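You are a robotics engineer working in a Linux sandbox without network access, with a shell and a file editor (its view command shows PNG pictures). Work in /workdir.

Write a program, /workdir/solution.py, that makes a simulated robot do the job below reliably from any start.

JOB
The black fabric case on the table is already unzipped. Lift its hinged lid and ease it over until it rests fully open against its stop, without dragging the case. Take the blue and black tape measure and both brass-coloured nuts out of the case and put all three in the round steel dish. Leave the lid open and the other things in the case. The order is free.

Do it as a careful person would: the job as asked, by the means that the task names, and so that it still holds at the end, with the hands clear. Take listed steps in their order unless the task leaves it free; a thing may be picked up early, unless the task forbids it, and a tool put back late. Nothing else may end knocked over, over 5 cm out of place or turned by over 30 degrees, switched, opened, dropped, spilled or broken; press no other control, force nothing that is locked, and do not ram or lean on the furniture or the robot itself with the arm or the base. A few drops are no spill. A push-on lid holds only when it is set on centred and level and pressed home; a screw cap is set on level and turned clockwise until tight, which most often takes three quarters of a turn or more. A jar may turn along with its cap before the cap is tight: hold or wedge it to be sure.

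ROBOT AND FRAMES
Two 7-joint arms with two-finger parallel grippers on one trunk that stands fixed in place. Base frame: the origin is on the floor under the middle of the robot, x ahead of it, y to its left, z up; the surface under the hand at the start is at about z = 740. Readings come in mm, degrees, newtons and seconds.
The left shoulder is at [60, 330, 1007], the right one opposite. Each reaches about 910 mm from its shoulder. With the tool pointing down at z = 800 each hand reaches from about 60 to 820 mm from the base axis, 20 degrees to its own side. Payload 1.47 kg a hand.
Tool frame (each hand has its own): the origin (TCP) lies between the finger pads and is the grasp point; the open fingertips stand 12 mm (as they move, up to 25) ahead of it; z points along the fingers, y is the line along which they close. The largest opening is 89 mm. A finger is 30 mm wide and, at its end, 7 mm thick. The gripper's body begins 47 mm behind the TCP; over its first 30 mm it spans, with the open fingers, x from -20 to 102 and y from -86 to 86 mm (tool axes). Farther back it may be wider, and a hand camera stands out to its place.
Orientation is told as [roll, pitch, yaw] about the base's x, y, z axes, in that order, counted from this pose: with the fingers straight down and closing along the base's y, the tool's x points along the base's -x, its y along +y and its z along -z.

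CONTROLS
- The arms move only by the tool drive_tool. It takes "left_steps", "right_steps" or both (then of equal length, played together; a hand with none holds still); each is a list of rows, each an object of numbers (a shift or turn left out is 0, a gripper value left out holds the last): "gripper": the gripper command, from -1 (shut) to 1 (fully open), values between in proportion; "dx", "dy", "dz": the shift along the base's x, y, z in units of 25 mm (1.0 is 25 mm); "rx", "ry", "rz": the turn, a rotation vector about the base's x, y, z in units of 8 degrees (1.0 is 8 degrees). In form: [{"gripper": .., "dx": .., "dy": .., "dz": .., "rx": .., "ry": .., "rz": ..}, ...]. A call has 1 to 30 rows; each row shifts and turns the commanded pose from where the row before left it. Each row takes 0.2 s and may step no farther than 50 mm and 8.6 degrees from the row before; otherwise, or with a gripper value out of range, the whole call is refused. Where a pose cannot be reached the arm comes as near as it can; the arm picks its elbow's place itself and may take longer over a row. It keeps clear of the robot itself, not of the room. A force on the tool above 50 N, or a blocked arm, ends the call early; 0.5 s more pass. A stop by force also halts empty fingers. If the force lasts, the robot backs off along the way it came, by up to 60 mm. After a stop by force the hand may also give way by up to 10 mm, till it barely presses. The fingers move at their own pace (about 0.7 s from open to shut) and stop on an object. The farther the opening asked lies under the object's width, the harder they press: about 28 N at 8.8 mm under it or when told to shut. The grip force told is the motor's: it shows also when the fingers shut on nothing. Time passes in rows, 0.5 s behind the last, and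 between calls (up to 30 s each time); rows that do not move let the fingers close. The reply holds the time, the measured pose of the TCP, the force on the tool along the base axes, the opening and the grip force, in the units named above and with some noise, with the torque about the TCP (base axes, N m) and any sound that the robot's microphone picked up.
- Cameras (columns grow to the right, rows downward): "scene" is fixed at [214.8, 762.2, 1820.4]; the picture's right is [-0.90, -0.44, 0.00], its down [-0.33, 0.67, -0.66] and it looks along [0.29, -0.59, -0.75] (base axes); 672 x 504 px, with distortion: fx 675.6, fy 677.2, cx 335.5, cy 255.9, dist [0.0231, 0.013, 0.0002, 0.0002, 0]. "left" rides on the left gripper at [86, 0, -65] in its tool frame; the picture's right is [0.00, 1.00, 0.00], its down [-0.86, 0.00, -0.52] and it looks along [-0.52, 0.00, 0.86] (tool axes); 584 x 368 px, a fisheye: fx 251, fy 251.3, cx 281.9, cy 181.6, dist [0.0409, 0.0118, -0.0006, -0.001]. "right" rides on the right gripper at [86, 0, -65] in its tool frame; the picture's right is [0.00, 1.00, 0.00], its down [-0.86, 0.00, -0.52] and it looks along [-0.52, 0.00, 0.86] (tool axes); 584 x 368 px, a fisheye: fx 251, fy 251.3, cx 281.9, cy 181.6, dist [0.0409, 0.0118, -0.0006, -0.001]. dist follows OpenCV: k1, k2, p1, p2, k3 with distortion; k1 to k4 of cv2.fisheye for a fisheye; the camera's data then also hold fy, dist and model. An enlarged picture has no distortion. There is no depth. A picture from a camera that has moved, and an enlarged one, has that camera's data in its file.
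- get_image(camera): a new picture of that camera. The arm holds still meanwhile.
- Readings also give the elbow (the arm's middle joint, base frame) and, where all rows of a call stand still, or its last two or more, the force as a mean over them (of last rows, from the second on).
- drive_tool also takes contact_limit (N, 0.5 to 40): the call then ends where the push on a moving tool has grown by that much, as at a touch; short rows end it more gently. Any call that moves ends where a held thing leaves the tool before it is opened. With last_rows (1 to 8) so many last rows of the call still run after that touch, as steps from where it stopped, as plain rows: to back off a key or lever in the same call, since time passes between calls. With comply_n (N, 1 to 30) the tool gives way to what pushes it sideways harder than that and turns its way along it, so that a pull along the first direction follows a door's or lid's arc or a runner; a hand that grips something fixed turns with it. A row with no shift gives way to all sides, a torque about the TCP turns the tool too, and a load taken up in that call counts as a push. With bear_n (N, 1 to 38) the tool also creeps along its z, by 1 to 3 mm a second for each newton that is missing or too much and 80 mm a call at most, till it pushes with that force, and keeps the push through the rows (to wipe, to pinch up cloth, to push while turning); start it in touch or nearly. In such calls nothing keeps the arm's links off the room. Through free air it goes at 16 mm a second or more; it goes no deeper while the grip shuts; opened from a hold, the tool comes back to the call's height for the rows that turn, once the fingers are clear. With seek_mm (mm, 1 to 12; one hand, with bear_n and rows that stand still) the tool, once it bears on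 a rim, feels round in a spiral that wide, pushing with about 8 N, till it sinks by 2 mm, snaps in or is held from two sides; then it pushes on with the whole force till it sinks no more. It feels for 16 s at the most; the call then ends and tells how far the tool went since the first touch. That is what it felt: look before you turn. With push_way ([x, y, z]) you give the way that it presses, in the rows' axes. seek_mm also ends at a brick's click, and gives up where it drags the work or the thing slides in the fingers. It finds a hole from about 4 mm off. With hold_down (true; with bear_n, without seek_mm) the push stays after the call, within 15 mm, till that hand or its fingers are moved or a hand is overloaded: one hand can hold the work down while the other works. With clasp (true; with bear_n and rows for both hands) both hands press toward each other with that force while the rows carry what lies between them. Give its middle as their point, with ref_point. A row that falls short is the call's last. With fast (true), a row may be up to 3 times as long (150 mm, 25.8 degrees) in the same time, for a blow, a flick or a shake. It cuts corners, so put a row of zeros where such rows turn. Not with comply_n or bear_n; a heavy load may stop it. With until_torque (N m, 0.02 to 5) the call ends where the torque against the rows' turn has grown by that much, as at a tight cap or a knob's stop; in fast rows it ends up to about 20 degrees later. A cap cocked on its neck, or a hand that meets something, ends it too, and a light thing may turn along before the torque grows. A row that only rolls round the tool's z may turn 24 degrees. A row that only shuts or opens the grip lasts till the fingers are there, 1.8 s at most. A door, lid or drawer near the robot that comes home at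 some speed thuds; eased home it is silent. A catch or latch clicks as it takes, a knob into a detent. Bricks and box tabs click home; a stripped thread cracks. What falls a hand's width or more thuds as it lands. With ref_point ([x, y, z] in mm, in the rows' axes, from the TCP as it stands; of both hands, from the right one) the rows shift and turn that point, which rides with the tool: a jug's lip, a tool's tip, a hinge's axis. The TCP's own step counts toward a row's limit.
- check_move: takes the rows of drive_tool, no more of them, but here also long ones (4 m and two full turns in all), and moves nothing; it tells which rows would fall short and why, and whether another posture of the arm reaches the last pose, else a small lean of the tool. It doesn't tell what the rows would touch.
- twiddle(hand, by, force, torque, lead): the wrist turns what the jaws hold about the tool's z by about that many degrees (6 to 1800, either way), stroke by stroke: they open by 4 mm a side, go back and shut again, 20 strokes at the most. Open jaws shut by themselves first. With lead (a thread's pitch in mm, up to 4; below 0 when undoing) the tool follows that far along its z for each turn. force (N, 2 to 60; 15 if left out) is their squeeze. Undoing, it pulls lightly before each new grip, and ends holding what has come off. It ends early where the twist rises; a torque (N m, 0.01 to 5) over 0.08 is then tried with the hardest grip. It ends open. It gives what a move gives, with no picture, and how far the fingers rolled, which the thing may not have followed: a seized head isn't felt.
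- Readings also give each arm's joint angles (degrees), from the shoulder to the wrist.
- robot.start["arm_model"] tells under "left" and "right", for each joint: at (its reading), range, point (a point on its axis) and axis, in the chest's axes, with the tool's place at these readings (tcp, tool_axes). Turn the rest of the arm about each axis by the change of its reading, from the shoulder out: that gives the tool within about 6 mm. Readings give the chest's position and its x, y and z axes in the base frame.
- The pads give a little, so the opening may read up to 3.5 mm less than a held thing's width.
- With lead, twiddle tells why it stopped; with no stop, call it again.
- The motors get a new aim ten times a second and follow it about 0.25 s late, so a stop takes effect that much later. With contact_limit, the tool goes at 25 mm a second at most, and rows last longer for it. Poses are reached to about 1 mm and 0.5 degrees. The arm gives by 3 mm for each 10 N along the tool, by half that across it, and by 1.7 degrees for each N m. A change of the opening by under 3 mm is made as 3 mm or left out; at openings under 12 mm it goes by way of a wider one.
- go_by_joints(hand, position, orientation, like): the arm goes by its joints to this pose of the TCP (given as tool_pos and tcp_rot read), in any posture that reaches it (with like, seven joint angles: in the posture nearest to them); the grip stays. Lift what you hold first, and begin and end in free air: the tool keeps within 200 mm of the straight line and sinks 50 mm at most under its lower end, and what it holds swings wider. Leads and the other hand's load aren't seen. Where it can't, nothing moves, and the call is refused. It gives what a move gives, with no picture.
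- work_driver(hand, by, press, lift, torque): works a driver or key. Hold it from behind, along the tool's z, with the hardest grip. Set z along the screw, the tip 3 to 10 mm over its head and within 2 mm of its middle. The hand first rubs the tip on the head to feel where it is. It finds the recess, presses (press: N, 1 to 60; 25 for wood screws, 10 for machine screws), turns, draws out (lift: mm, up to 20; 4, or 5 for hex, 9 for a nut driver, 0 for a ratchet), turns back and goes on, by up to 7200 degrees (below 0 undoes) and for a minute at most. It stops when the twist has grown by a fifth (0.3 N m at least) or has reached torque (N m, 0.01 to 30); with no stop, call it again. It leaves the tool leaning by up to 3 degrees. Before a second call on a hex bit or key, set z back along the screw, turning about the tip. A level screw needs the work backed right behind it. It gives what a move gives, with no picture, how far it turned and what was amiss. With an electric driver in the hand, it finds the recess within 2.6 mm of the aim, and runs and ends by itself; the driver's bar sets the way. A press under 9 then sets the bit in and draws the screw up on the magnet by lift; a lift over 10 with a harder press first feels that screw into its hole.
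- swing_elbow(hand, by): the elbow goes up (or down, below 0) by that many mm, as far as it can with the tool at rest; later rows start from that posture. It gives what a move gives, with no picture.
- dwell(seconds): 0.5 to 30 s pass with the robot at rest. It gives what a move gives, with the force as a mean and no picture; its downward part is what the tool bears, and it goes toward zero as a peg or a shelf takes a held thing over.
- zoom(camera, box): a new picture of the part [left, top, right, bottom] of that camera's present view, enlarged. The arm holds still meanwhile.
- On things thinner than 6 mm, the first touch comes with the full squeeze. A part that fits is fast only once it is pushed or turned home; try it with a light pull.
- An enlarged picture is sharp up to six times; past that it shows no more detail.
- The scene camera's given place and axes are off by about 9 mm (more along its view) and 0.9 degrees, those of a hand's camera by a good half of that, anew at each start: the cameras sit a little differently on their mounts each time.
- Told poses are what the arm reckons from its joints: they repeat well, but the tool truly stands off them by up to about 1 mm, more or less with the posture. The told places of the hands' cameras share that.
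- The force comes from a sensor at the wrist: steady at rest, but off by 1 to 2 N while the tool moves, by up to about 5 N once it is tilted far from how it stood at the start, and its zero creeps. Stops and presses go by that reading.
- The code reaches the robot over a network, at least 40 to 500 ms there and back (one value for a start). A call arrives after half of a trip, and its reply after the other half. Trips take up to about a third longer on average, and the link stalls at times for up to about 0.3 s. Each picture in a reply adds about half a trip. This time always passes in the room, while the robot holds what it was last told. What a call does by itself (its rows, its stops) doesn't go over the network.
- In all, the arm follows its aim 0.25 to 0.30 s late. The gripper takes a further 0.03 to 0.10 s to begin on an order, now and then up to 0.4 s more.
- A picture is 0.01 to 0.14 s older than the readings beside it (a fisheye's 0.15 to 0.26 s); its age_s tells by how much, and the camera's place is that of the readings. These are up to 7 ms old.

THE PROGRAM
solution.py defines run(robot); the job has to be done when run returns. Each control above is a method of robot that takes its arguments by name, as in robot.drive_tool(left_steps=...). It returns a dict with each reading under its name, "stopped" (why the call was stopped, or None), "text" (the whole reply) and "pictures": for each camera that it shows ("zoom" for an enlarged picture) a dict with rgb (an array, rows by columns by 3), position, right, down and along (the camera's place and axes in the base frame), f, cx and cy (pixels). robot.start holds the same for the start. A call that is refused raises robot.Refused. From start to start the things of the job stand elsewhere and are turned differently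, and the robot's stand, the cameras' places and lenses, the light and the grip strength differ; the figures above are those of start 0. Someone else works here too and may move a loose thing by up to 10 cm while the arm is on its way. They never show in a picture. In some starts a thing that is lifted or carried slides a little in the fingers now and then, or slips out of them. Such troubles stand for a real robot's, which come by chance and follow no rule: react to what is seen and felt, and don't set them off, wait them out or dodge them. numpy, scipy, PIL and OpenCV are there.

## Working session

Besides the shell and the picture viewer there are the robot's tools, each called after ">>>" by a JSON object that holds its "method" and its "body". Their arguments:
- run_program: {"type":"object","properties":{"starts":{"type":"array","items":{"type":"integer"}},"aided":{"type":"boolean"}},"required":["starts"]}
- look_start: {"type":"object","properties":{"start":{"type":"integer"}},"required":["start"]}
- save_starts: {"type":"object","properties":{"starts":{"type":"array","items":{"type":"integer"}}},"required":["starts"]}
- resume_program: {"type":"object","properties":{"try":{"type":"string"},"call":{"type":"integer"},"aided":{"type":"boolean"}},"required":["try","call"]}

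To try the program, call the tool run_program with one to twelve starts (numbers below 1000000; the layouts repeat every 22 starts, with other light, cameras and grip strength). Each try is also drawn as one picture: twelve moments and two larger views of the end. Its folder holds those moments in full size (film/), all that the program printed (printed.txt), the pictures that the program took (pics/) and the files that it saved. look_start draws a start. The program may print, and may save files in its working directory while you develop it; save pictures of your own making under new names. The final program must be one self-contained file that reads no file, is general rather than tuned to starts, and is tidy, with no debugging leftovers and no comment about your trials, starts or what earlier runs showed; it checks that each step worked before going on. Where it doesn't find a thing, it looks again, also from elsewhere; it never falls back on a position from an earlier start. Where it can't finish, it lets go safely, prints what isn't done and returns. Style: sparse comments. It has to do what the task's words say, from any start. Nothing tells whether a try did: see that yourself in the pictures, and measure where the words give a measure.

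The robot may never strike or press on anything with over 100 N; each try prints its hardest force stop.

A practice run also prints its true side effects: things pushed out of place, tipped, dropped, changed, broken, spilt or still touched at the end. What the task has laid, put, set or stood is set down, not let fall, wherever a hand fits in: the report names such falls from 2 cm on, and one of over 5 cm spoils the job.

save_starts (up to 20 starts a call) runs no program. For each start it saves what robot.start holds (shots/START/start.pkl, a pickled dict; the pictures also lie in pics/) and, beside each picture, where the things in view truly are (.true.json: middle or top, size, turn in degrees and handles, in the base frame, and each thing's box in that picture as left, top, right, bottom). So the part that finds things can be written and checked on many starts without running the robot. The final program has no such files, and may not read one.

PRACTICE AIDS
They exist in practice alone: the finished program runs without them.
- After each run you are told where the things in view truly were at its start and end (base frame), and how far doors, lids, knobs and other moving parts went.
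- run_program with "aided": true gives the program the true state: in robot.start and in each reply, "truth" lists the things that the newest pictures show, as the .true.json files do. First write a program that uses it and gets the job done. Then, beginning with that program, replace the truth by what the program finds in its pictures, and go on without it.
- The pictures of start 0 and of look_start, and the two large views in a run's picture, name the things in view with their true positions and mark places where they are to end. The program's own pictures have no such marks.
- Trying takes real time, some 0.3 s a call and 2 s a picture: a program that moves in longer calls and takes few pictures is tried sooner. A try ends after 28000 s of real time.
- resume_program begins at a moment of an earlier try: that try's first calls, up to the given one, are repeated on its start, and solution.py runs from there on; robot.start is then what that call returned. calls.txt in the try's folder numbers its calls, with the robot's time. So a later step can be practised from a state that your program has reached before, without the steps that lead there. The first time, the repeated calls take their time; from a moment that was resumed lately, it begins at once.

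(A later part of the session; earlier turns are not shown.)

```bash
cd /workdir/dev; cat src/2_find.py src/2_things.py
```

```text
# ---------------------------------------------------------------- finding the case and the dish

def peaks(score, count, gap):
    """Indices of the highest values that lie at least `gap` cells apart along the first two axes."""
    score = score.copy()
    for _ in range(count):
        index = np.unravel_index(np.argmax(score), score.shape)
        yield index
        score[tuple(slice(max(i - gap, 0), i + gap + 1) for i in index[:2])] = -np.inf


def fit_case(views, case):
    def made(p):
        return Case(p[0], p[1], wrap(p[2]), np.clip(p[3], 0, Case.STOP + 5))

    fit = fit_outline(lambda p: made(p).bodies(), astuple(case), (30, 30, 10, 10), views, lambda v: v.grey,
                      (18, 12, 8, 5, 3, 2))
    return replace(fit, found=made(fit.found))


def guess_cases(views, angles):
    """For each lid angle and either way round, where a case would best be dark inside and light around it."""
    cell, border = 12, 30
    xs, ys, zs = np.arange(200, 1050, cell), np.arange(-600, 601, cell), np.arange(6, 240, cell)
    space = lattice(xs, ys, TABLE + zs)
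    darkness, looks = 0, 0
    for view in views:
        pixels = view.project(space)
        light = np.percentile(view.grey[view.usable > 0], 85)
        darkness += view.sees(pixels) * np.clip((0.55 - sample(view.grey, pixels) / light) / 0.15, -1, 1)
        looks += view.sees(pixels)
    darkness = (darkness / np.maximum(looks, 1) ** 0.7).reshape(len(xs), len(ys), len(zs))
    darkness = np.pad(darkness.astype(np.float32).transpose(2, 0, 1), ((0, 0), (border, border), (border, border)))
    inner = lattice(np.linspace(-120, 120, 6), (-70, 0, 70), (0,))
    around = rounded_rectangle(np.add(Case.HALF, 22), Case.CORNER + 22, 3)
    around = np.linspace(around, np.roll(around, 1, axis=0), 3, endpoint=False).reshape(-1, 3)
    yaws, guesses = np.arange(0, 360, 6), []
    for angle in angles:
        score = np.zeros((len(yaws), len(xs), len(ys)), np.float32)
        for (k, yaw), (points, weight) in product(enumerate(yaws), ((inner, 1), (around, -1))):
            case = Case(0, 0, yaw, angle)
            on_lid = case.hinge + (points + [0, Case.LID_MIDDLE, 8]) @ case.lid_axes.T
            points = np.vstack([case.origin + points @ case.axes.T + 12 * UP, on_lid]) - TABLE * UP
            for i, j, h in np.clip(np.round(points / cell + [border, border, -0.5]).astype(int), 0, None):
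                score[k] += darkness[h, i:i + len(xs), j:j + len(ys)] * (weight / len(points))
        for _ in range(2):
            k, i, j = np.unravel_index(np.argmax(score), score.shape)
            guesses.append((score[k, i, j], Case(xs[i], ys[j], yaws[k], angle)))
            score[np.abs(wrap(yaws - yaws[k])) < 60] = -np.inf
    return [case for _, case in sorted(guesses, key=lambda guess: -guess[0])]


def best_case(views, guesses):
    return max((fit_case(views, guess) for guess in guesses), key=lambda fit: fit.evidence)


def track_case(view, case, angles=()):
    shifts = [np.zeros(3)] + list(circle(28, 4) @ case.axes.T)
    return best_case([view], [replace(case, x=case.x + dx, y=case.y + dy, angle=angle)
                              for (dx, dy, _), angle in product(shifts, angles or [case.angle])])


def search_case(views):
    rough = best_case(views, guess_cases(views, (15, 50, 90, 165))).found
    return best_case(views, [rough] + [replace(rough, yaw=wrap(rough.yaw + turn), angle=angle)
                                       for turn in (0, 180) for angle in range(10, 171, 10)])


def fit_dish(view, dish):
    fit = fit_outline(lambda p: Dish(*p).bodies(), astuple(dish), (10, 10), [view], View.warmth, (8, 5, 3, 2), slack=0.01)
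    return replace(fit, found=Dish(*fit.found))


def search_dish(view, middle, radius):
    """Places in order of how well the picture's edges follow a rim about them, with that measure."""
    cell = 2.0
    plane = ground_plan(at_height(middle, TABLE + Dish.RIM), radius + 80, cell)
    pixels = view.project(plane)
    seen = cv2.erode(view.sees(pixels).astype(np.uint8), np.ones((5, 5), np.uint8))
    image = cv2.GaussianBlur(np.log(sample(view.warmth(), pixels) + 15), (0, 0), 1.0)
    slope = np.gradient(image, axis=0) + 1j * np.gradient(image, axis=1)
    edges = seen * slope ** 2 / (np.abs(slope) ** 2 + 0.02 ** 2)
    spokes = lattice(*2 * [np.arange(-40, 41)]).reshape(81, 81, 2) @ [cell, 1j * cell]
    ring = np.exp(-0.5 * ((np.abs(spokes) - Dish.RIM_RADIUS) / 2.0) ** 2)
    kernel = ring * np.exp(2j * np.angle(spokes)) / ring.sum()
    score = cv2.filter2D(edges.real, -1, kernel.real) + cv2.filter2D(edges.imag, -1, kernel.imag)
    score[apart(plane, middle) > radius] = 0
    return [(Dish(*plane[index][:2]), score[index]) for index in peaks(score, 3, 15)]
# ---------------------------------------------------------------- finding the nuts and the tape measure

def blobs(mask, least):
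    count, labels, stats, _ = cv2.connectedComponentsWithStats(mask.astype(np.uint8))
    return [np.argwhere(labels == k)[:, ::-1] for k in range(1, count) if stats[k, cv2.CC_STAT_AREA] >= least]


def resting_place(view, pixel, lift, case, dish):
    """Where the pixel's ray comes within `lift` of what lies under it."""
    place = view.at_height(pixel, TABLE + 12 + lift)
    for _ in range(3):
        place = view.at_height(pixel, floor_height(place, case, dish) + lift)
    return place


def nuts_in(view, case, dish):
    """(nut, whether it shows whole) for each brass patch of a fitting size."""
    yellow, found = view.yellowness(), []
    for pixels in blobs((yellow > 0.21) & (view.usable > 0), 8):
        place = resting_place(view, pixels.mean(axis=0), 5.5, case, dish)
        shade = np.percentile(yellow[pixels[:, 1], pixels[:, 0]], 80)
        distance = np.linalg.norm(place - view.place)
        if not 0.25 < shade < np.interp(distance, (200, 250), (0.58, 0.44)) or distance > 2.8 * view.focal[0]:
            continue
        flat = distance * view.flatten(view.place + distance * view.rays(pixels), place)
        along = (flat - flat.mean(axis=0)) @ np.linalg.svd(flat - flat.mean(axis=0), full_matrices=False)[2][0]
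        for part in (along < 0, along >= 0) if 32 < np.ptp(along) < 52 else (np.ones(len(flat), bool),):
            narrow, wide = np.sort(cv2.minAreaRect(flat[part].astype(np.float32))[1]) + distance / view.focal[0]
            if 10 < wide < 31 and narrow > max(6, 0.3 * wide):
                moments = cv2.moments(cv2.convexHull(pixels[part].astype(np.float32)))
                middle = np.array([moments["m10"], moments["m01"]]) / max(moments["m00"], 1e-6)
                nut = Thing("nut", resting_place(view, middle, 5.5, case, dish), np.eye(3))
                found.append((nut, bool(wide > 18.5 and narrow > 12 and view.sees(view.project(nut.points())).mean() > 0.85)))
    return found


def tape_marks():
    """The tape measure's surface as small patches: place, normal times area, the face they lie on, and whether blue."""
    disc = lattice(np.arange(-25, 26, 5), np.arange(-25, 26, 5), (0,))
    disc = disc[np.linalg.norm(disc, axis=1) < 26]
    beside_label = disc[(np.abs(disc[:, 0]) > 19) | (np.abs(disc[:, 1] + 2) > 11)]
    beside_clip = disc[(np.abs(disc[:, 0]) > 11) | (np.abs(disc[:, 1] + 1) > 21)]
    marks = []
    for side, face in ((1, beside_label), (-1, beside_clip)):
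        marks += [(p + 17.6 * side * UP, 25 * side * UP, side, True) for p in face]
        marks += [(26.5 * way + 16.4 * side * UP, 20 * way, side, True) for way in circle(1, 24)]
    for angle, across in product((38, 44.5, 51, 57.5), (-6, -2, 2, 6)):
        marks.append((37 * level(angle) + across * UP, 16 * level(angle), 0, True))
    band = [(33.5 * level(a), level(a)) for a in range(0, 181, 10)]
    band += [(33.5 * level(a) + s * level(a + 90), level(a)) for a, steps in
             ((0, range(-30, 0, 6)), (180, range(6, 31, 6)), (270, range(-30, 31, 6))) for s in steps]
    for (p, way), across in product(band, (-12.5, -6, 0, 6, 12.5)):
        if abs(across) > 10 or not 25 < azimuth(p) < 65:
            marks.append((p + across * UP, 34 * way, 0, False))
    places, areas, sides, blue = map(np.array, zip(*marks))
    return places - [1.5, 0, 0], areas, sides, blue


class TapeFinder:
    """Fits the tape measure's blue and black parts to pictures by trying many poses and refining the best."""
    PLACES, AREAS, SIDES, BLUE = tape_marks()
    STANCES = np.array([spin([90, 0, 0]), spin([90, 0, 0]) @ spin(90 * UP), spin([90, 0, 0]) @ spin(-90 * UP),
                        np.eye(3), spin([180, 0, 0])])

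    def __init__(self, views):
        self.views, self.stereo, self.maps = views, len(views) > 1, []
        self.random = np.random.default_rng(0)
        for view in views:
            blueness = view.blueness()
            blue = np.clip((blueness - 0.14) / 0.12, 0, 1)
            black = np.clip((0.1 - np.abs(blueness + 0.03)) / 0.05, 0, 1) * np.clip((125 - view.grey) / 30, 0, 1)
            self.maps.append((np.dstack([blue, black, np.ones_like(blue)]) * view.usable[..., None]).astype(np.float32))

    def overlap(self, centres, axes, blur):
        """For each pose and patch, the area that shows the right colour and the area in sight."""
        places = centres[:, None] + self.PLACES @ axes.transpose(0, 2, 1)
        shown, area = 0, 0
        for view, colours in zip(self.views, self.maps):
            towards = unit(np.einsum("ni,nij->nj", view.place - centres, axes)[:, None] - self.PLACES)
            facing = np.maximum((towards * self.AREAS).sum(axis=-1), 0) * (towards[..., 2] * self.SIDES > -0.15)
            blue, black, seen = np.moveaxis(sample(cv2.GaussianBlur(colours, (0, 0), blur), view.project(places)), -1, 0)
            shown, area = shown + facing * np.where(self.BLUE, blue, black), area + facing * seen
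        return shown, area

    def refine(self, centres, axes, floor, loose):
        """The best pose near the given ones and how well its colours match; a loose fit may also lean.

        One picture tells no height, so the tape measure is then taken to rest on the floor.
        """
        shape = Thing("tape", np.zeros(3), np.eye(3)).points()
        for size in (8, 6, 4, 3, 2, 1.4, 1, 0.6, 0):
            shown, area = self.overlap(centres, axes, max(size / 4, 0.7))
            gap = np.minimum(centres[:, 2] + (axes[:, 2] @ shape.T).min(axis=1) - floor, 0 if self.stereo else np.inf)
            lean = np.sqrt(np.maximum(1 - np.abs(axes[:, 2]).max(axis=1), 0))
            score = (shown - 0.55 * area) @ np.where(self.BLUE, 1.5, 0.5) / len(self.views)
            score += 30 * axes[:, 2, 1] - 12 * np.abs(gap) - (100 if self.stereo else 400) * lean
            best = np.argsort(-score)[:int(4 + 4 * size)]
            if size == 0:
                break
            pick = np.r_[best, self.random.choice(best, 900 if self.stereo else 260)]
            noise = self.random.normal(0, size, (len(pick), 6)) * [0.6, 0.6, 0.3, 1, 1, 1.5]
            noise[:, 2:5] *= 2 if self.stereo else loose * (self.random.random((len(pick), 1)) < 0.5)
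            noise[:len(best)] = 0
            centres = centres[pick] + noise[:, :3]
            axes = Rotation.from_rotvec(noise[:, 3:], degrees=True).as_matrix() @ axes[pick]
        k = best[0]
        shares = [shown[k, part].sum() / max(area[k, part].sum(), 200) for part in (self.BLUE, ~self.BLUE)]
        return Thing("tape", centres[k] - gap[k] * UP, axes[k]), min(shares)

    def track(self, tape):
        return self.refine(tape.centre[None], tape.axes[None], tape.bottom, False)

    def search(self, near, floor):
        count = 6000 if self.stereo else 1500
        stances = self.STANCES[self.random.choice(5, count, p=(0.4, 0.1, 0.1, 0.2, 0.2))]
        axes = Rotation.from_rotvec(self.random.uniform(0, 2 * np.pi, (count, 1)) * UP).as_matrix() @ stances
        centres = at_height(near, floor) + self.random.normal(0, 14, (count, 3)) * [1, 1, 0]
        centres[:, 2] += np.abs(axes[:, 2]) @ Thing.HALVES["tape"]
        if self.stereo:
            centres[:, 2] += self.random.uniform(0, Case.RIM, count)
            axes = Rotation.from_rotvec(self.random.normal(0, 15, (count, 3)), degrees=True).as_matrix() @ axes
        return self.refine(centres, axes, floor, True)


def blue_places(view, case, dish):
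    """Places that show enough blue for the tape measure, the likeliest first."""
    groups = []
    for pixels in blobs((view.blueness() > 0.26) & (view.usable > 0), 12):
        place = resting_place(view, pixels.mean(axis=0), 40, case, dish)
        area = len(pixels) * (np.linalg.norm(place - view.place) / view.focal[0]) ** 2
        if area < 4000 and np.linalg.norm(place - view.place) < 2.8 * view.focal[0]:
            groups.append((area, place))
    places = []
    for _, place in sorted(groups, key=lambda group: -group[0]):
        close = [(area, other) for area, other in groups if apart(place, other) < 50]
        areas, others = zip(*close)
        if sum(areas) > 150 and all(apart(place, known) > 60 for known in places):
            places.append(np.average(others, axis=0, weights=areas))
    return places


def clutter_around(view, thing):
    """A function that tells what share of some places is taken by other things than bare floor."""
    reach = 80
    plane = ground_plan(at_height(thing.centre, thing.bottom + 3), reach, 1.0)
    pixels = view.project(plane)
    others = cv2.erode(sample(view.usable & (1 - view.paint([thing.points()])), pixels), np.ones((9, 9), np.uint8))
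    image = cv2.GaussianBlur(np.log(sample(view.grey, pixels) + 20), (0, 0), 1.0)
    near = image[(others > 0) & (apart(plane, thing.centre) < thing.half[0] + 35)]
    odd = np.maximum(np.hypot(*np.gradient(image)) / 0.045, np.abs(image - np.median(np.r_[near, 4.0])) / 0.35)
    taken = cv2.GaussianBlur(np.clip(2 * odd - 1.5, 0, 1) * others, (0, 0), 1.5).astype(np.float32)
    return lambda places: sample(taken, (places - thing.centre)[:, 1::-1] + reach).mean()
```

```bash
cd /workdir/dev; cat src/3_hand.py src/4_plan.py
```

```text
# ---------------------------------------------------------------- moving a hand

class Hand:
    REACH = (175.0, 632.0)
    HEADING_RANGE = 140.0

    def __init__(self, robot, side):
        self.robot, self.side = robot, side
        self.sign = 1 if side == "left" else -1
        self.reply = robot.start
        self.shoulder = np.add(robot.start["chest position"], robot.start["arm_model"][side]["point"][0])
        self.camera = HandCamera()
        self.parked = False
        self.load = self.taken_at = None

    @property
    def place(self):
        return np.array(self.reply[f"{self.side}_tool_pos"], float)

    @property
    def axes(self):
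        return Rotation.from_euler("xyz", self.reply[f"{self.side}_tcp_rot"], degrees=True).as_matrix() @ TOOL_DOWN

    @property
    def opening(self):
        return self.reply[f"{self.side}_gripper_width"]

    @property
    def joints(self):
        return self.reply[f"{self.side}_joint angles"]

    @property
    def burden(self):
        return -self.reply[f"{self.side}_contact_force"][2]

    def load_at(self, place, axes):
        """The load, which is kept in tool axes, as it lies with the tool at this pose."""
        return replace(self.load, centre=place + axes @ self.load.centre, axes=axes @ self.load.axes)

    def outward(self, place):
        return azimuth(place - self.shoulder)

    def stretch(self, place, axes):
        """Least distance of the wrist joint from the shoulder at this pose."""
        gap = self.shoulder - (place - 247 * axes[:, 2])
        along = gap @ axes[:, 2]
        return np.hypot(np.linalg.norm(gap - along * axes[:, 2]) - 76, along)

    def reaches(self, place, axes):
        twist = wrap(swing_and_heading(axes)[1] - self.outward(place))
        return self.REACH[0] < self.stretch(place, axes) < self.REACH[1] and abs(twist) < self.HEADING_RANGE

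    def drive(self, rows, **options):
        """Runs the rows; returns why they were stopped, if they were."""
        self.parked = False
        for first in range(0, len(rows), 30):
            self.reply = self.robot.drive_tool(**{f"{self.side}_steps": rows[first:first + 30]}, **options)
            if self.load and self.opening < 0.6 * self.load.half[2]:
                lost, self.load = self.load, None
                raise Slip(lost.kind)
            if self.reply["stopped"]:
                return self.reply["stopped"]
        return None

    def follow(self, poses, **options):
        """Goes through the poses (place, axes, opening or None), one a row."""
        rows, place, axes = [], self.place, self.axes
        for next_place, next_axes, opening in poses:
            step = np.r_[(next_place - place) / 25, Rotation.from_matrix(next_axes @ axes.T).as_rotvec(degrees=True) / 8]
            count = max(1, int(np.ceil(max(np.linalg.norm(step[:3]) / 1.9, np.linalg.norm(step[3:])))))
            row = dict(zip(("dx", "dy", "dz", "rx", "ry", "rz"), map(float, step / count)))
            if opening is not None:
                row["gripper"] = self.command(opening)
            rows += [dict(row) for _ in range(count)]
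            place, axes = next_place, next_axes
        return self.drive(rows, **options)

    def move(self, *stops, step=30.0, opening=None, **options):
        """Goes straight from stop (place, axes) to stop, turning the way that the last joint allows."""
        place = self.place
        swing, heading = swing_and_heading(self.axes)
        expected = self.outward(place) + self.sign * self.joints[6]
        state = np.r_[place, swing, expected + wrap(heading - expected)]
        poses = []
        for place, axes in stops:
            swing, heading = swing_and_heading(axes)
            goal = np.r_[place, swing, self.outward(place) + wrap(heading - self.outward(place))]
            change = goal - state
            rows = max(np.linalg.norm(change[:3]) / step, np.linalg.norm(change[3:]) / min(7.5, step / 3))
            for s in np.linspace(state, goal, max(1, int(np.ceil(rows))) + 1)[1:]:
                poses.append((s[:3], spin(s[3:6]) @ attitude(s[6]), opening))
            state = goal
        return self.follow(poses, **options)

    def shift(self, by, step=20.0, **options):
        return self.move((self.place + by, self.axes), step=step, **options)

    def travel(self, place, axes, height, step=35.0, opening=None):
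        """Goes up to the height if below it, across, and down to the pose."""
        for _ in range(2):
            stops = [(place, axes)]
            if apart(self.place, place) > 15 or np.linalg.norm(self.axes - axes) > 0.3:
                if self.place[2] < height - 2:
                    self.move((at_height(self.place, height), self.axes), step=step)
                if place[2] < height - 2:
                    stops.insert(0, (at_height(place, height), axes))
            if self.move(*stops, step=step, opening=opening):
                raise Trouble(f"the {self.side} hand met something on its way")
            if np.linalg.norm(self.place - place) < 5 and np.linalg.norm(self.axes - axes) < 0.08:
                return
        raise Trouble(f"the {self.side} hand did not get to its place")

    def rise_to(self, height):
        self.shift(max(height - self.place[2], 0) * UP, step=12)

    def lower(self, place, axes):
        """Goes down until it touches; returns how far above the place that was, or None for no touch."""
        touched = (self.move((place + 3 * UP, axes), step=4, contact_limit=4)
                   or self.shift(-10 * UP, step=0.8, contact_limit=2.5))
        return self.place[2] - place[2] if touched else None

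    def park(self, height):
        place = at_height(self.shoulder + [270, 140 * self.sign, 0], TABLE + 320)
        self.travel(place, attitude(self.outward(place)), height, opening=FULL_OPENING)
        if self.joints[5] < 0:
            unflipped = self.robot.start[f"{self.side}_joint angles"][:6] + [0.0]
            self.reply = self.robot.go_by_joints(hand=self.side, position=self.place.tolist(),
                                                 orientation=self.reply[f"{self.side}_tcp_rot"], like=unflipped)
        self.parked = True

    @staticmethod
    def command(opening):
        return float(np.clip(2 * opening / FULL_OPENING - 1, -1, 1))

    def grip(self, opening):
        self.drive([{"gripper": self.command(opening)}, {}, {}])

    def take(self, thing):
        between_pads = (thing.centre - self.place) @ self.axes * [1, 0, 1]
        self.load = replace(thing, centre=between_pads, axes=self.axes.T @ thing.axes)
        self.taken_at = self.place, self.axes

    def let_go(self):
        self.load = None
        self.grip(self.opening + 10)
        self.shift(85 * UP, step=15)

    def rest(self):
        self.drive([{}])

    def look(self):
        self.rest()
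        picture = self.robot.get_image(camera=self.side)["pictures"][self.side]
        view = self.camera.view(picture, self.place, self.axes, self.opening)
        if self.load:
            view.usable &= 1 - view.paint([self.load_at(self.place, self.axes).points()], 10)
        return view
# ---------------------------------------------------------------- planning

HOVER = 75.0
CROSSING = 70.0


@dataclass
class Grasp:
    hand: Hand
    place: np.ndarray
    axes: np.ndarray
    opening: float
    cost: float
    clutter: float = 0.0


def lid_path(case, end, tilt):
    """Poses that keep the lid's corner loosely between the pads from where it stands to its stop, and let it go."""
    upright = attitude(case.yaw + 90 + 90 * end, tilt, case.yaw + 90 + 90 * end)
    thickness = Case.LID_OUTER - Case.LID_INNER
    last = Case.STOP + 2

    def pose(angle, out=0.0):
        roll = np.clip(angle - 90, -30, 48)
        skew = np.radians(angle - 90 - roll)
        radius = np.interp(angle, [130, Case.STOP], [166, 178])
        opening = max(np.interp(angle, [case.angle, case.angle + 12], [58, 28]), thickness + 15 + 42 * abs(np.sin(skew)))
        resting = Case.LID_OUTER - (opening / 2 - (Case.LID_EDGE - radius) * np.sin(skew)) / np.cos(skew)
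        height = np.interp(angle, [case.angle, case.angle + 30], [(Case.LID_INNER + Case.LID_OUTER) / 2, resting])
        place = case.hinge + replace(case, angle=angle).lid_axes @ [105 * end, radius + out, height]
        return place, spin(roll * level(case.yaw)) @ upright, opening

    angles = np.r_[np.arange(case.angle, last - 12, 2.0), np.arange(max(case.angle, last - 12), last + 0.1, 0.75)]
    place, axes, opening = pose(case.angle)
    back = -unit(axes[:, 2] - case.lid_axes[:, 2] * (axes[:, 2] @ case.lid_axes[:, 2]))
    entry = [(place + d * back, axes, opening) for d in np.arange(95, -1, -5)]
    return entry, [pose(a) for a in angles] + [pose(last, out) for out in np.arange(3, 46, 3)]


def plan_lid(hands, case, dish):
    """The hand, the lid's corner and the tilt that open the lid with most reach to spare."""
    plans = []
    for hand, end, tilt in product(hands, (-1, 1), (45, 30, 15)):
        entry, arc = lid_path(case, end, tilt)
        poses = entry[::4] + arc[::4] + arc[-1:]
        if not all(hand.reaches(place, axes) for place, axes, _ in poses):
            continue
        points = np.vstack([place + gripper_points(opening) @ axes.T for place, axes, opening in poses])
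        if points[:, 2].min() > TABLE + 8 and dish.distance(points).min() > 8:
            plans.append((max(hand.stretch(*pose[:2]) for pose in poses) - 2 * tilt, hand, end, tilt))
    if not plans:
        raise Trouble("no hand reaches the lid")
    return min(plans, key=lambda plan: plan[0])[1:]


def grasp_attitudes(hand, thing):
    """The ways to close on the thing as (axes, width between the pads, cost), the cheapest first."""
    outward, normal = hand.outward(thing.centre), thing.axes[:, 2]
    if thing.kind == "nut":
        lines = [(outward + 90 + turn, 21.0, 0.0) for turn in range(-90, 90, 15)]
    elif thing.on_edge:
        lines = [(azimuth(normal), 2 * thing.half[2], 0.0)]
    else:
        lines = [(azimuth(thing.axes[:, k]) + turn, 2 * thing.half[k] + abs(turn) / 5, abs(turn) / 3 - 2 * k)
                 for k in (0, 1) for turn in (0, -15, 15, -30, 30)]
        lines = [(closing, width, cost + 30 * abs(normal @ level(closing))) for closing, width, cost in lines]
    ways = []
    for (closing, width, cost), side in product(lines, (-90, 90)):
        heading = closing + side
        twist = wrap(heading - outward)
        forward = level(heading) * np.sign(np.cos(np.radians(twist)) + 1e-6)
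        sideways = level(closing) * np.sign(level(closing) @ level(outward) + 1e-6)
        for lean, tip in product(range(0, 51, 4), (0, 6, 12, 18)):
            slant = lean * forward + tip * sideways
            axes = attitude(heading, np.linalg.norm(slant), azimuth(slant))
            if thing.kind == "tape" and thing.on_edge and tip == 0:
                axes = spin(np.degrees(np.cross(axes[:, 1], normal * np.sign(normal @ axes[:, 1])))) @ axes
            ways.append((axes, width, cost + 0.25 * lean + 1.2 * tip + abs(twist) / 30))
    return sorted(ways, key=lambda way: way[2])


def swept_by_fingertips(opening):
    return lattice(range(-16, 17, 4), np.linspace(-1, 1, 27) * (opening / 2 + 7), (fingertip(opening),))


def room_at(place, axes, opening, obstacles):
    """Least distance of the obstacles from the gripper and the gap between its fingers, on the way down to the pose."""
    points = place + gripper_points(opening) @ axes.T
    between = place + swept_by_fingertips(opening) @ axes.T
    return clearance(np.vstack([between] + [points + h * UP for h in (0, 12, 30)]), obstacles)


def grasp_place(thing, axes, width, opening, offset):
    """The tool's place that holds the thing `offset` off its usual seat in the fingers."""
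    if thing.kind == "tape" and thing.on_edge:
        return thing.centre - axes @ np.add(offset, (0, 0, 12))
    place = thing.centre - axes @ np.add(offset, (np.clip(-30 * axes[2, 0], -7, 7), 0, fingertip(width) - 4))
    lowest = (place + swept_by_fingertips(opening) @ axes.T)[:, 2].min()
    gap = lowest - (thing.centre[2] - thing.half[2])
    if thing.kind == "nut":
        return place + (2 - gap) * UP
    return place + (3 + fingertip(width) - fingertip(opening) - gap) * axes[:, 2] / axes[2, 2]


def purchase(nut, place, axes):
    """The share of a nut's flat that the worse of the two pads covers."""
    across = unit(at_height(axes[:, 1], 0))
    flats = lattice((-9.5, 9.5), np.linspace(-5, 5, 6), np.linspace(-5, 5, 8)) @ [across, np.cross(UP, across), UP]
    x, _, z = ((nut.centre + flats - place) @ axes).T
    return ((np.abs(x) < 13.7) & (z < fingertip(19))).reshape(2, -1).mean(axis=1).min()


def plan_grasp(hand, thing, obstacles, clutter, failed):
    """The cheapest way for this hand to take the thing, shunning the closing lines of failed grasps."""
    if thing.kind == "nut":
        fits = [(44, (0, 0, 0), 0), (36, (0, 0, 0), 2), (30, (0, 0, 0), 5)]
        fits += [(36, (dx, dy, 0), 5) for dx, dy in product((-8, 0, 8), (-5, 0, 5)) if dx or dy]
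    elif thing.on_edge:
        fits = [(62, (0, 0, 0), 0), (50, (0, 0, 0), 3), (62, (0, 0, 9), 4), (50, (0, -5, 0), 5), (50, (0, 5, 0), 5)]
    else:
        fits = [(FULL_OPENING, (dx, dy, 0), abs(dx) / 3 + abs(dy) / 2) for dx, dy in product((0, -12, 12), (0, -5, 5))]
    best = None
    for axes, width, base_cost in grasp_attitudes(hand, thing):
        if best and base_cost > best.cost:
            break
        for opening, offset, extra in fits:
            place = grasp_place(thing, axes, width, opening, offset)
            if not all(hand.reaches(place + h * UP, axes) for h in (0, HOVER + 25)):
                break
            hold = purchase(thing, place, axes) if thing.kind == "nut" else 1.0
            if hold < 0.3:
                continue
            room = room_at(place, axes, opening, obstacles)
            swept = place + swept_by_fingertips(opening) @ axes.T
            taken = clutter(swept) if swept[:, 2].min() < thing.bottom + 12 else 0.0
            cost = base_cost + extra + 10 * (1 - hold) + 1.5 * max(0, 7 - room) + 4 * max(0, 2 - room)
            cost += 22 * np.sqrt(taken) + 8 * sum(abs(old.axes[:, 1] @ axes[:, 1]) > 0.93 for old in failed)
            if room > -0.5 and (best is None or cost < best.cost):
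                best = Grasp(hand, place, axes, opening, cost, taken)
    return best


def plan_slide(nut, obstacles, clutter, shoulder):
    """The shift along the floor that takes a nut to where there is room around it."""
    def crowding(shift):
        goal = nut.centre + shift
        lane = (np.linspace(nut.centre + 0.2 * shift, goal, 8)[:, None] + circle(7, 8)).reshape(-1, 3)
        around = goal + np.vstack([circle(radius, 24) for radius in (12, 20, 28)])
        cramped = 2 * max(0, -clearance(lane, obstacles)) + 0.03 * max(0, 40 - clearance(goal[None], obstacles))
        return 3 * clutter(lane) + 2 * clutter(around) + cramped + apart(goal, shoulder) / 800

    return min((length * level(way) for length, way in product((30, 45), range(0, 360, 15))), key=crowding)


def plan_press(hand, nut, obstacles, shift):
    """The cheapest way for this hand to stand its shut fingertips on the nut and follow the shift."""
    best = None
    for axes, _, base_cost in grasp_attitudes(hand, nut):
        if best and base_cost > best.cost:
            break
        for dx, dy in product((0, -7, 7), (0, -2.5, 2.5, -5, 5)):
            place = nut.centre - axes @ [dx + np.clip(-120 * axes[2, 0], -14, 14), dy, fingertip(0)]
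            place += (nut.centre[2] + nut.half[2] - (place + swept_by_fingertips(0) @ axes.T)[:, 2].min()) * UP
            if not all(hand.reaches(p, axes) for p in (place, place + shift, place + (HOVER + 25) * UP)):
                break
            room = min(room_at(place + share * shift, axes, 0, obstacles) for share in (0, 0.5, 1))
            cost = base_cost + np.hypot(dx, 2 * dy) + max(0, 2 - room)
            if room > -1 and (best is None or cost < best.cost):
                best = Grasp(hand, place, axes, 44.0, cost)
    return best


def plan_set_down(hand, dish, placed, more_to_come):
    """Pose at which the load stands on the dish's floor, clear of the wall and of what lies there already."""
    source, upright = hand.taken_at
    thing = hand.load_at(source, upright)
    obstacles = [dish] + placed
    floor = dish.origin + Dish.FLOOR * UP
    grid = floor + lattice(np.arange(-54, 55, 4), np.arange(-54, 55, 4), (0,))
    grid = grid[apart(grid, floor) <= 54]
    free = np.min([o.distance(grid + 8 * UP) for o in obstacles], axis=0)
    spots = grid[free > min(thing.half[2], free.max() - 2)]
    raised = (thing.centre[2] - thing.bottom) * UP
    shape = np.vstack([source + gripper_points(min(hand.opening + 9, FULL_OPENING)) @ upright.T, thing.points()])
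    shape = shape[shape[:, 2] < thing.bottom + 95] - thing.centre
    facing = wrap(hand.outward(floor) - swing_and_heading(upright)[1])
    out_of_the_way = apart(spots, source) * (0.08 if thing.kind == "tape" else -0.04)
    best = None
    for twist in range(-120, 121, 15):
        turn = spin((facing + twist) * UP)
        axes, offset = turn @ upright, raised + turn @ (source - thing.centre)
        room = clearance(spots[:, None] + raised + shape @ turn.T, obstacles)
        score = 3 * np.minimum(room, 7) + 0.2 * np.minimum(room, 14) - abs(twist) / 25 + out_of_the_way
        if more_to_come:
            taken = replace(thing, centre=raised, axes=turn @ thing.axes)
            score += 0.7 * np.minimum(taken.distance(grid[None, ::3] + 8 * UP - spots[:, None]), free[::3]).max(axis=1)
        for i in np.argsort(-score)[:40]:
            if best and score[i] <= best[0]:
                break
            if all(hand.reaches(spots[i] + offset + h * UP, axes) for h in (0, HOVER)):
                best = (score[i], spots[i] + offset, axes)
    if not best:
        raise Trouble("the hand does not reach into the dish")
    return best[1:]


def plan_carry(hand, place, axes, obstacles):
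    """Two places for the tool, short of `place` and over it, as low as the load and the fingers clear everything."""
    shape = np.vstack([gripper_points(hand.opening), hand.load.points()]) @ axes.T
    back = min(apart(hand.place, place), 130) * unit(at_height(hand.place - place, 0))
    on_table = TABLE - shape[:, 2].min()
    for lift, bend in product(np.arange(Dish.RIM + 8 + 0.75 * hand.load.half[2], 130, 5), (0, -25, 25, -50, 50)):
        gate = at_height(place + spin(bend * UP) @ back, on_table + max(lift, CROSSING))
        over = at_height(place, on_table + lift)
        if hand.reaches(gate, axes) and clearance(np.linspace(gate, over, 30)[:, None] + shape, obstacles).min() > 7:
            return gate, over
    return over, over


def view_pose(hand, target, distance, slant=0.0, side=0.0):
    """A pose that shows the target from `distance`, `slant` off the vertical towards the azimuth `side`."""
    eye = target + distance * (UP * np.cos(np.radians(slant)) + level(side) * np.sin(np.radians(slant)))
    for back in (0, 15, 30, 45):
        outward = hand.outward(target)
        tilt = spin(back * level(outward - 90))
        for lean in (20, 10, 30, 0):
            axes = tilt @ spin(0.7 * slant * level(side + 90)) @ attitude(outward, lean, outward)
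            place = target + tilt @ (eye - target) - axes @ CAMERA_ON_TOOL
            if hand.reaches(place, axes) and (place + gripper_points(FULL_OPENING) @ axes.T)[:, 2].min() > TABLE + 100:
                return place, axes
    return None
```

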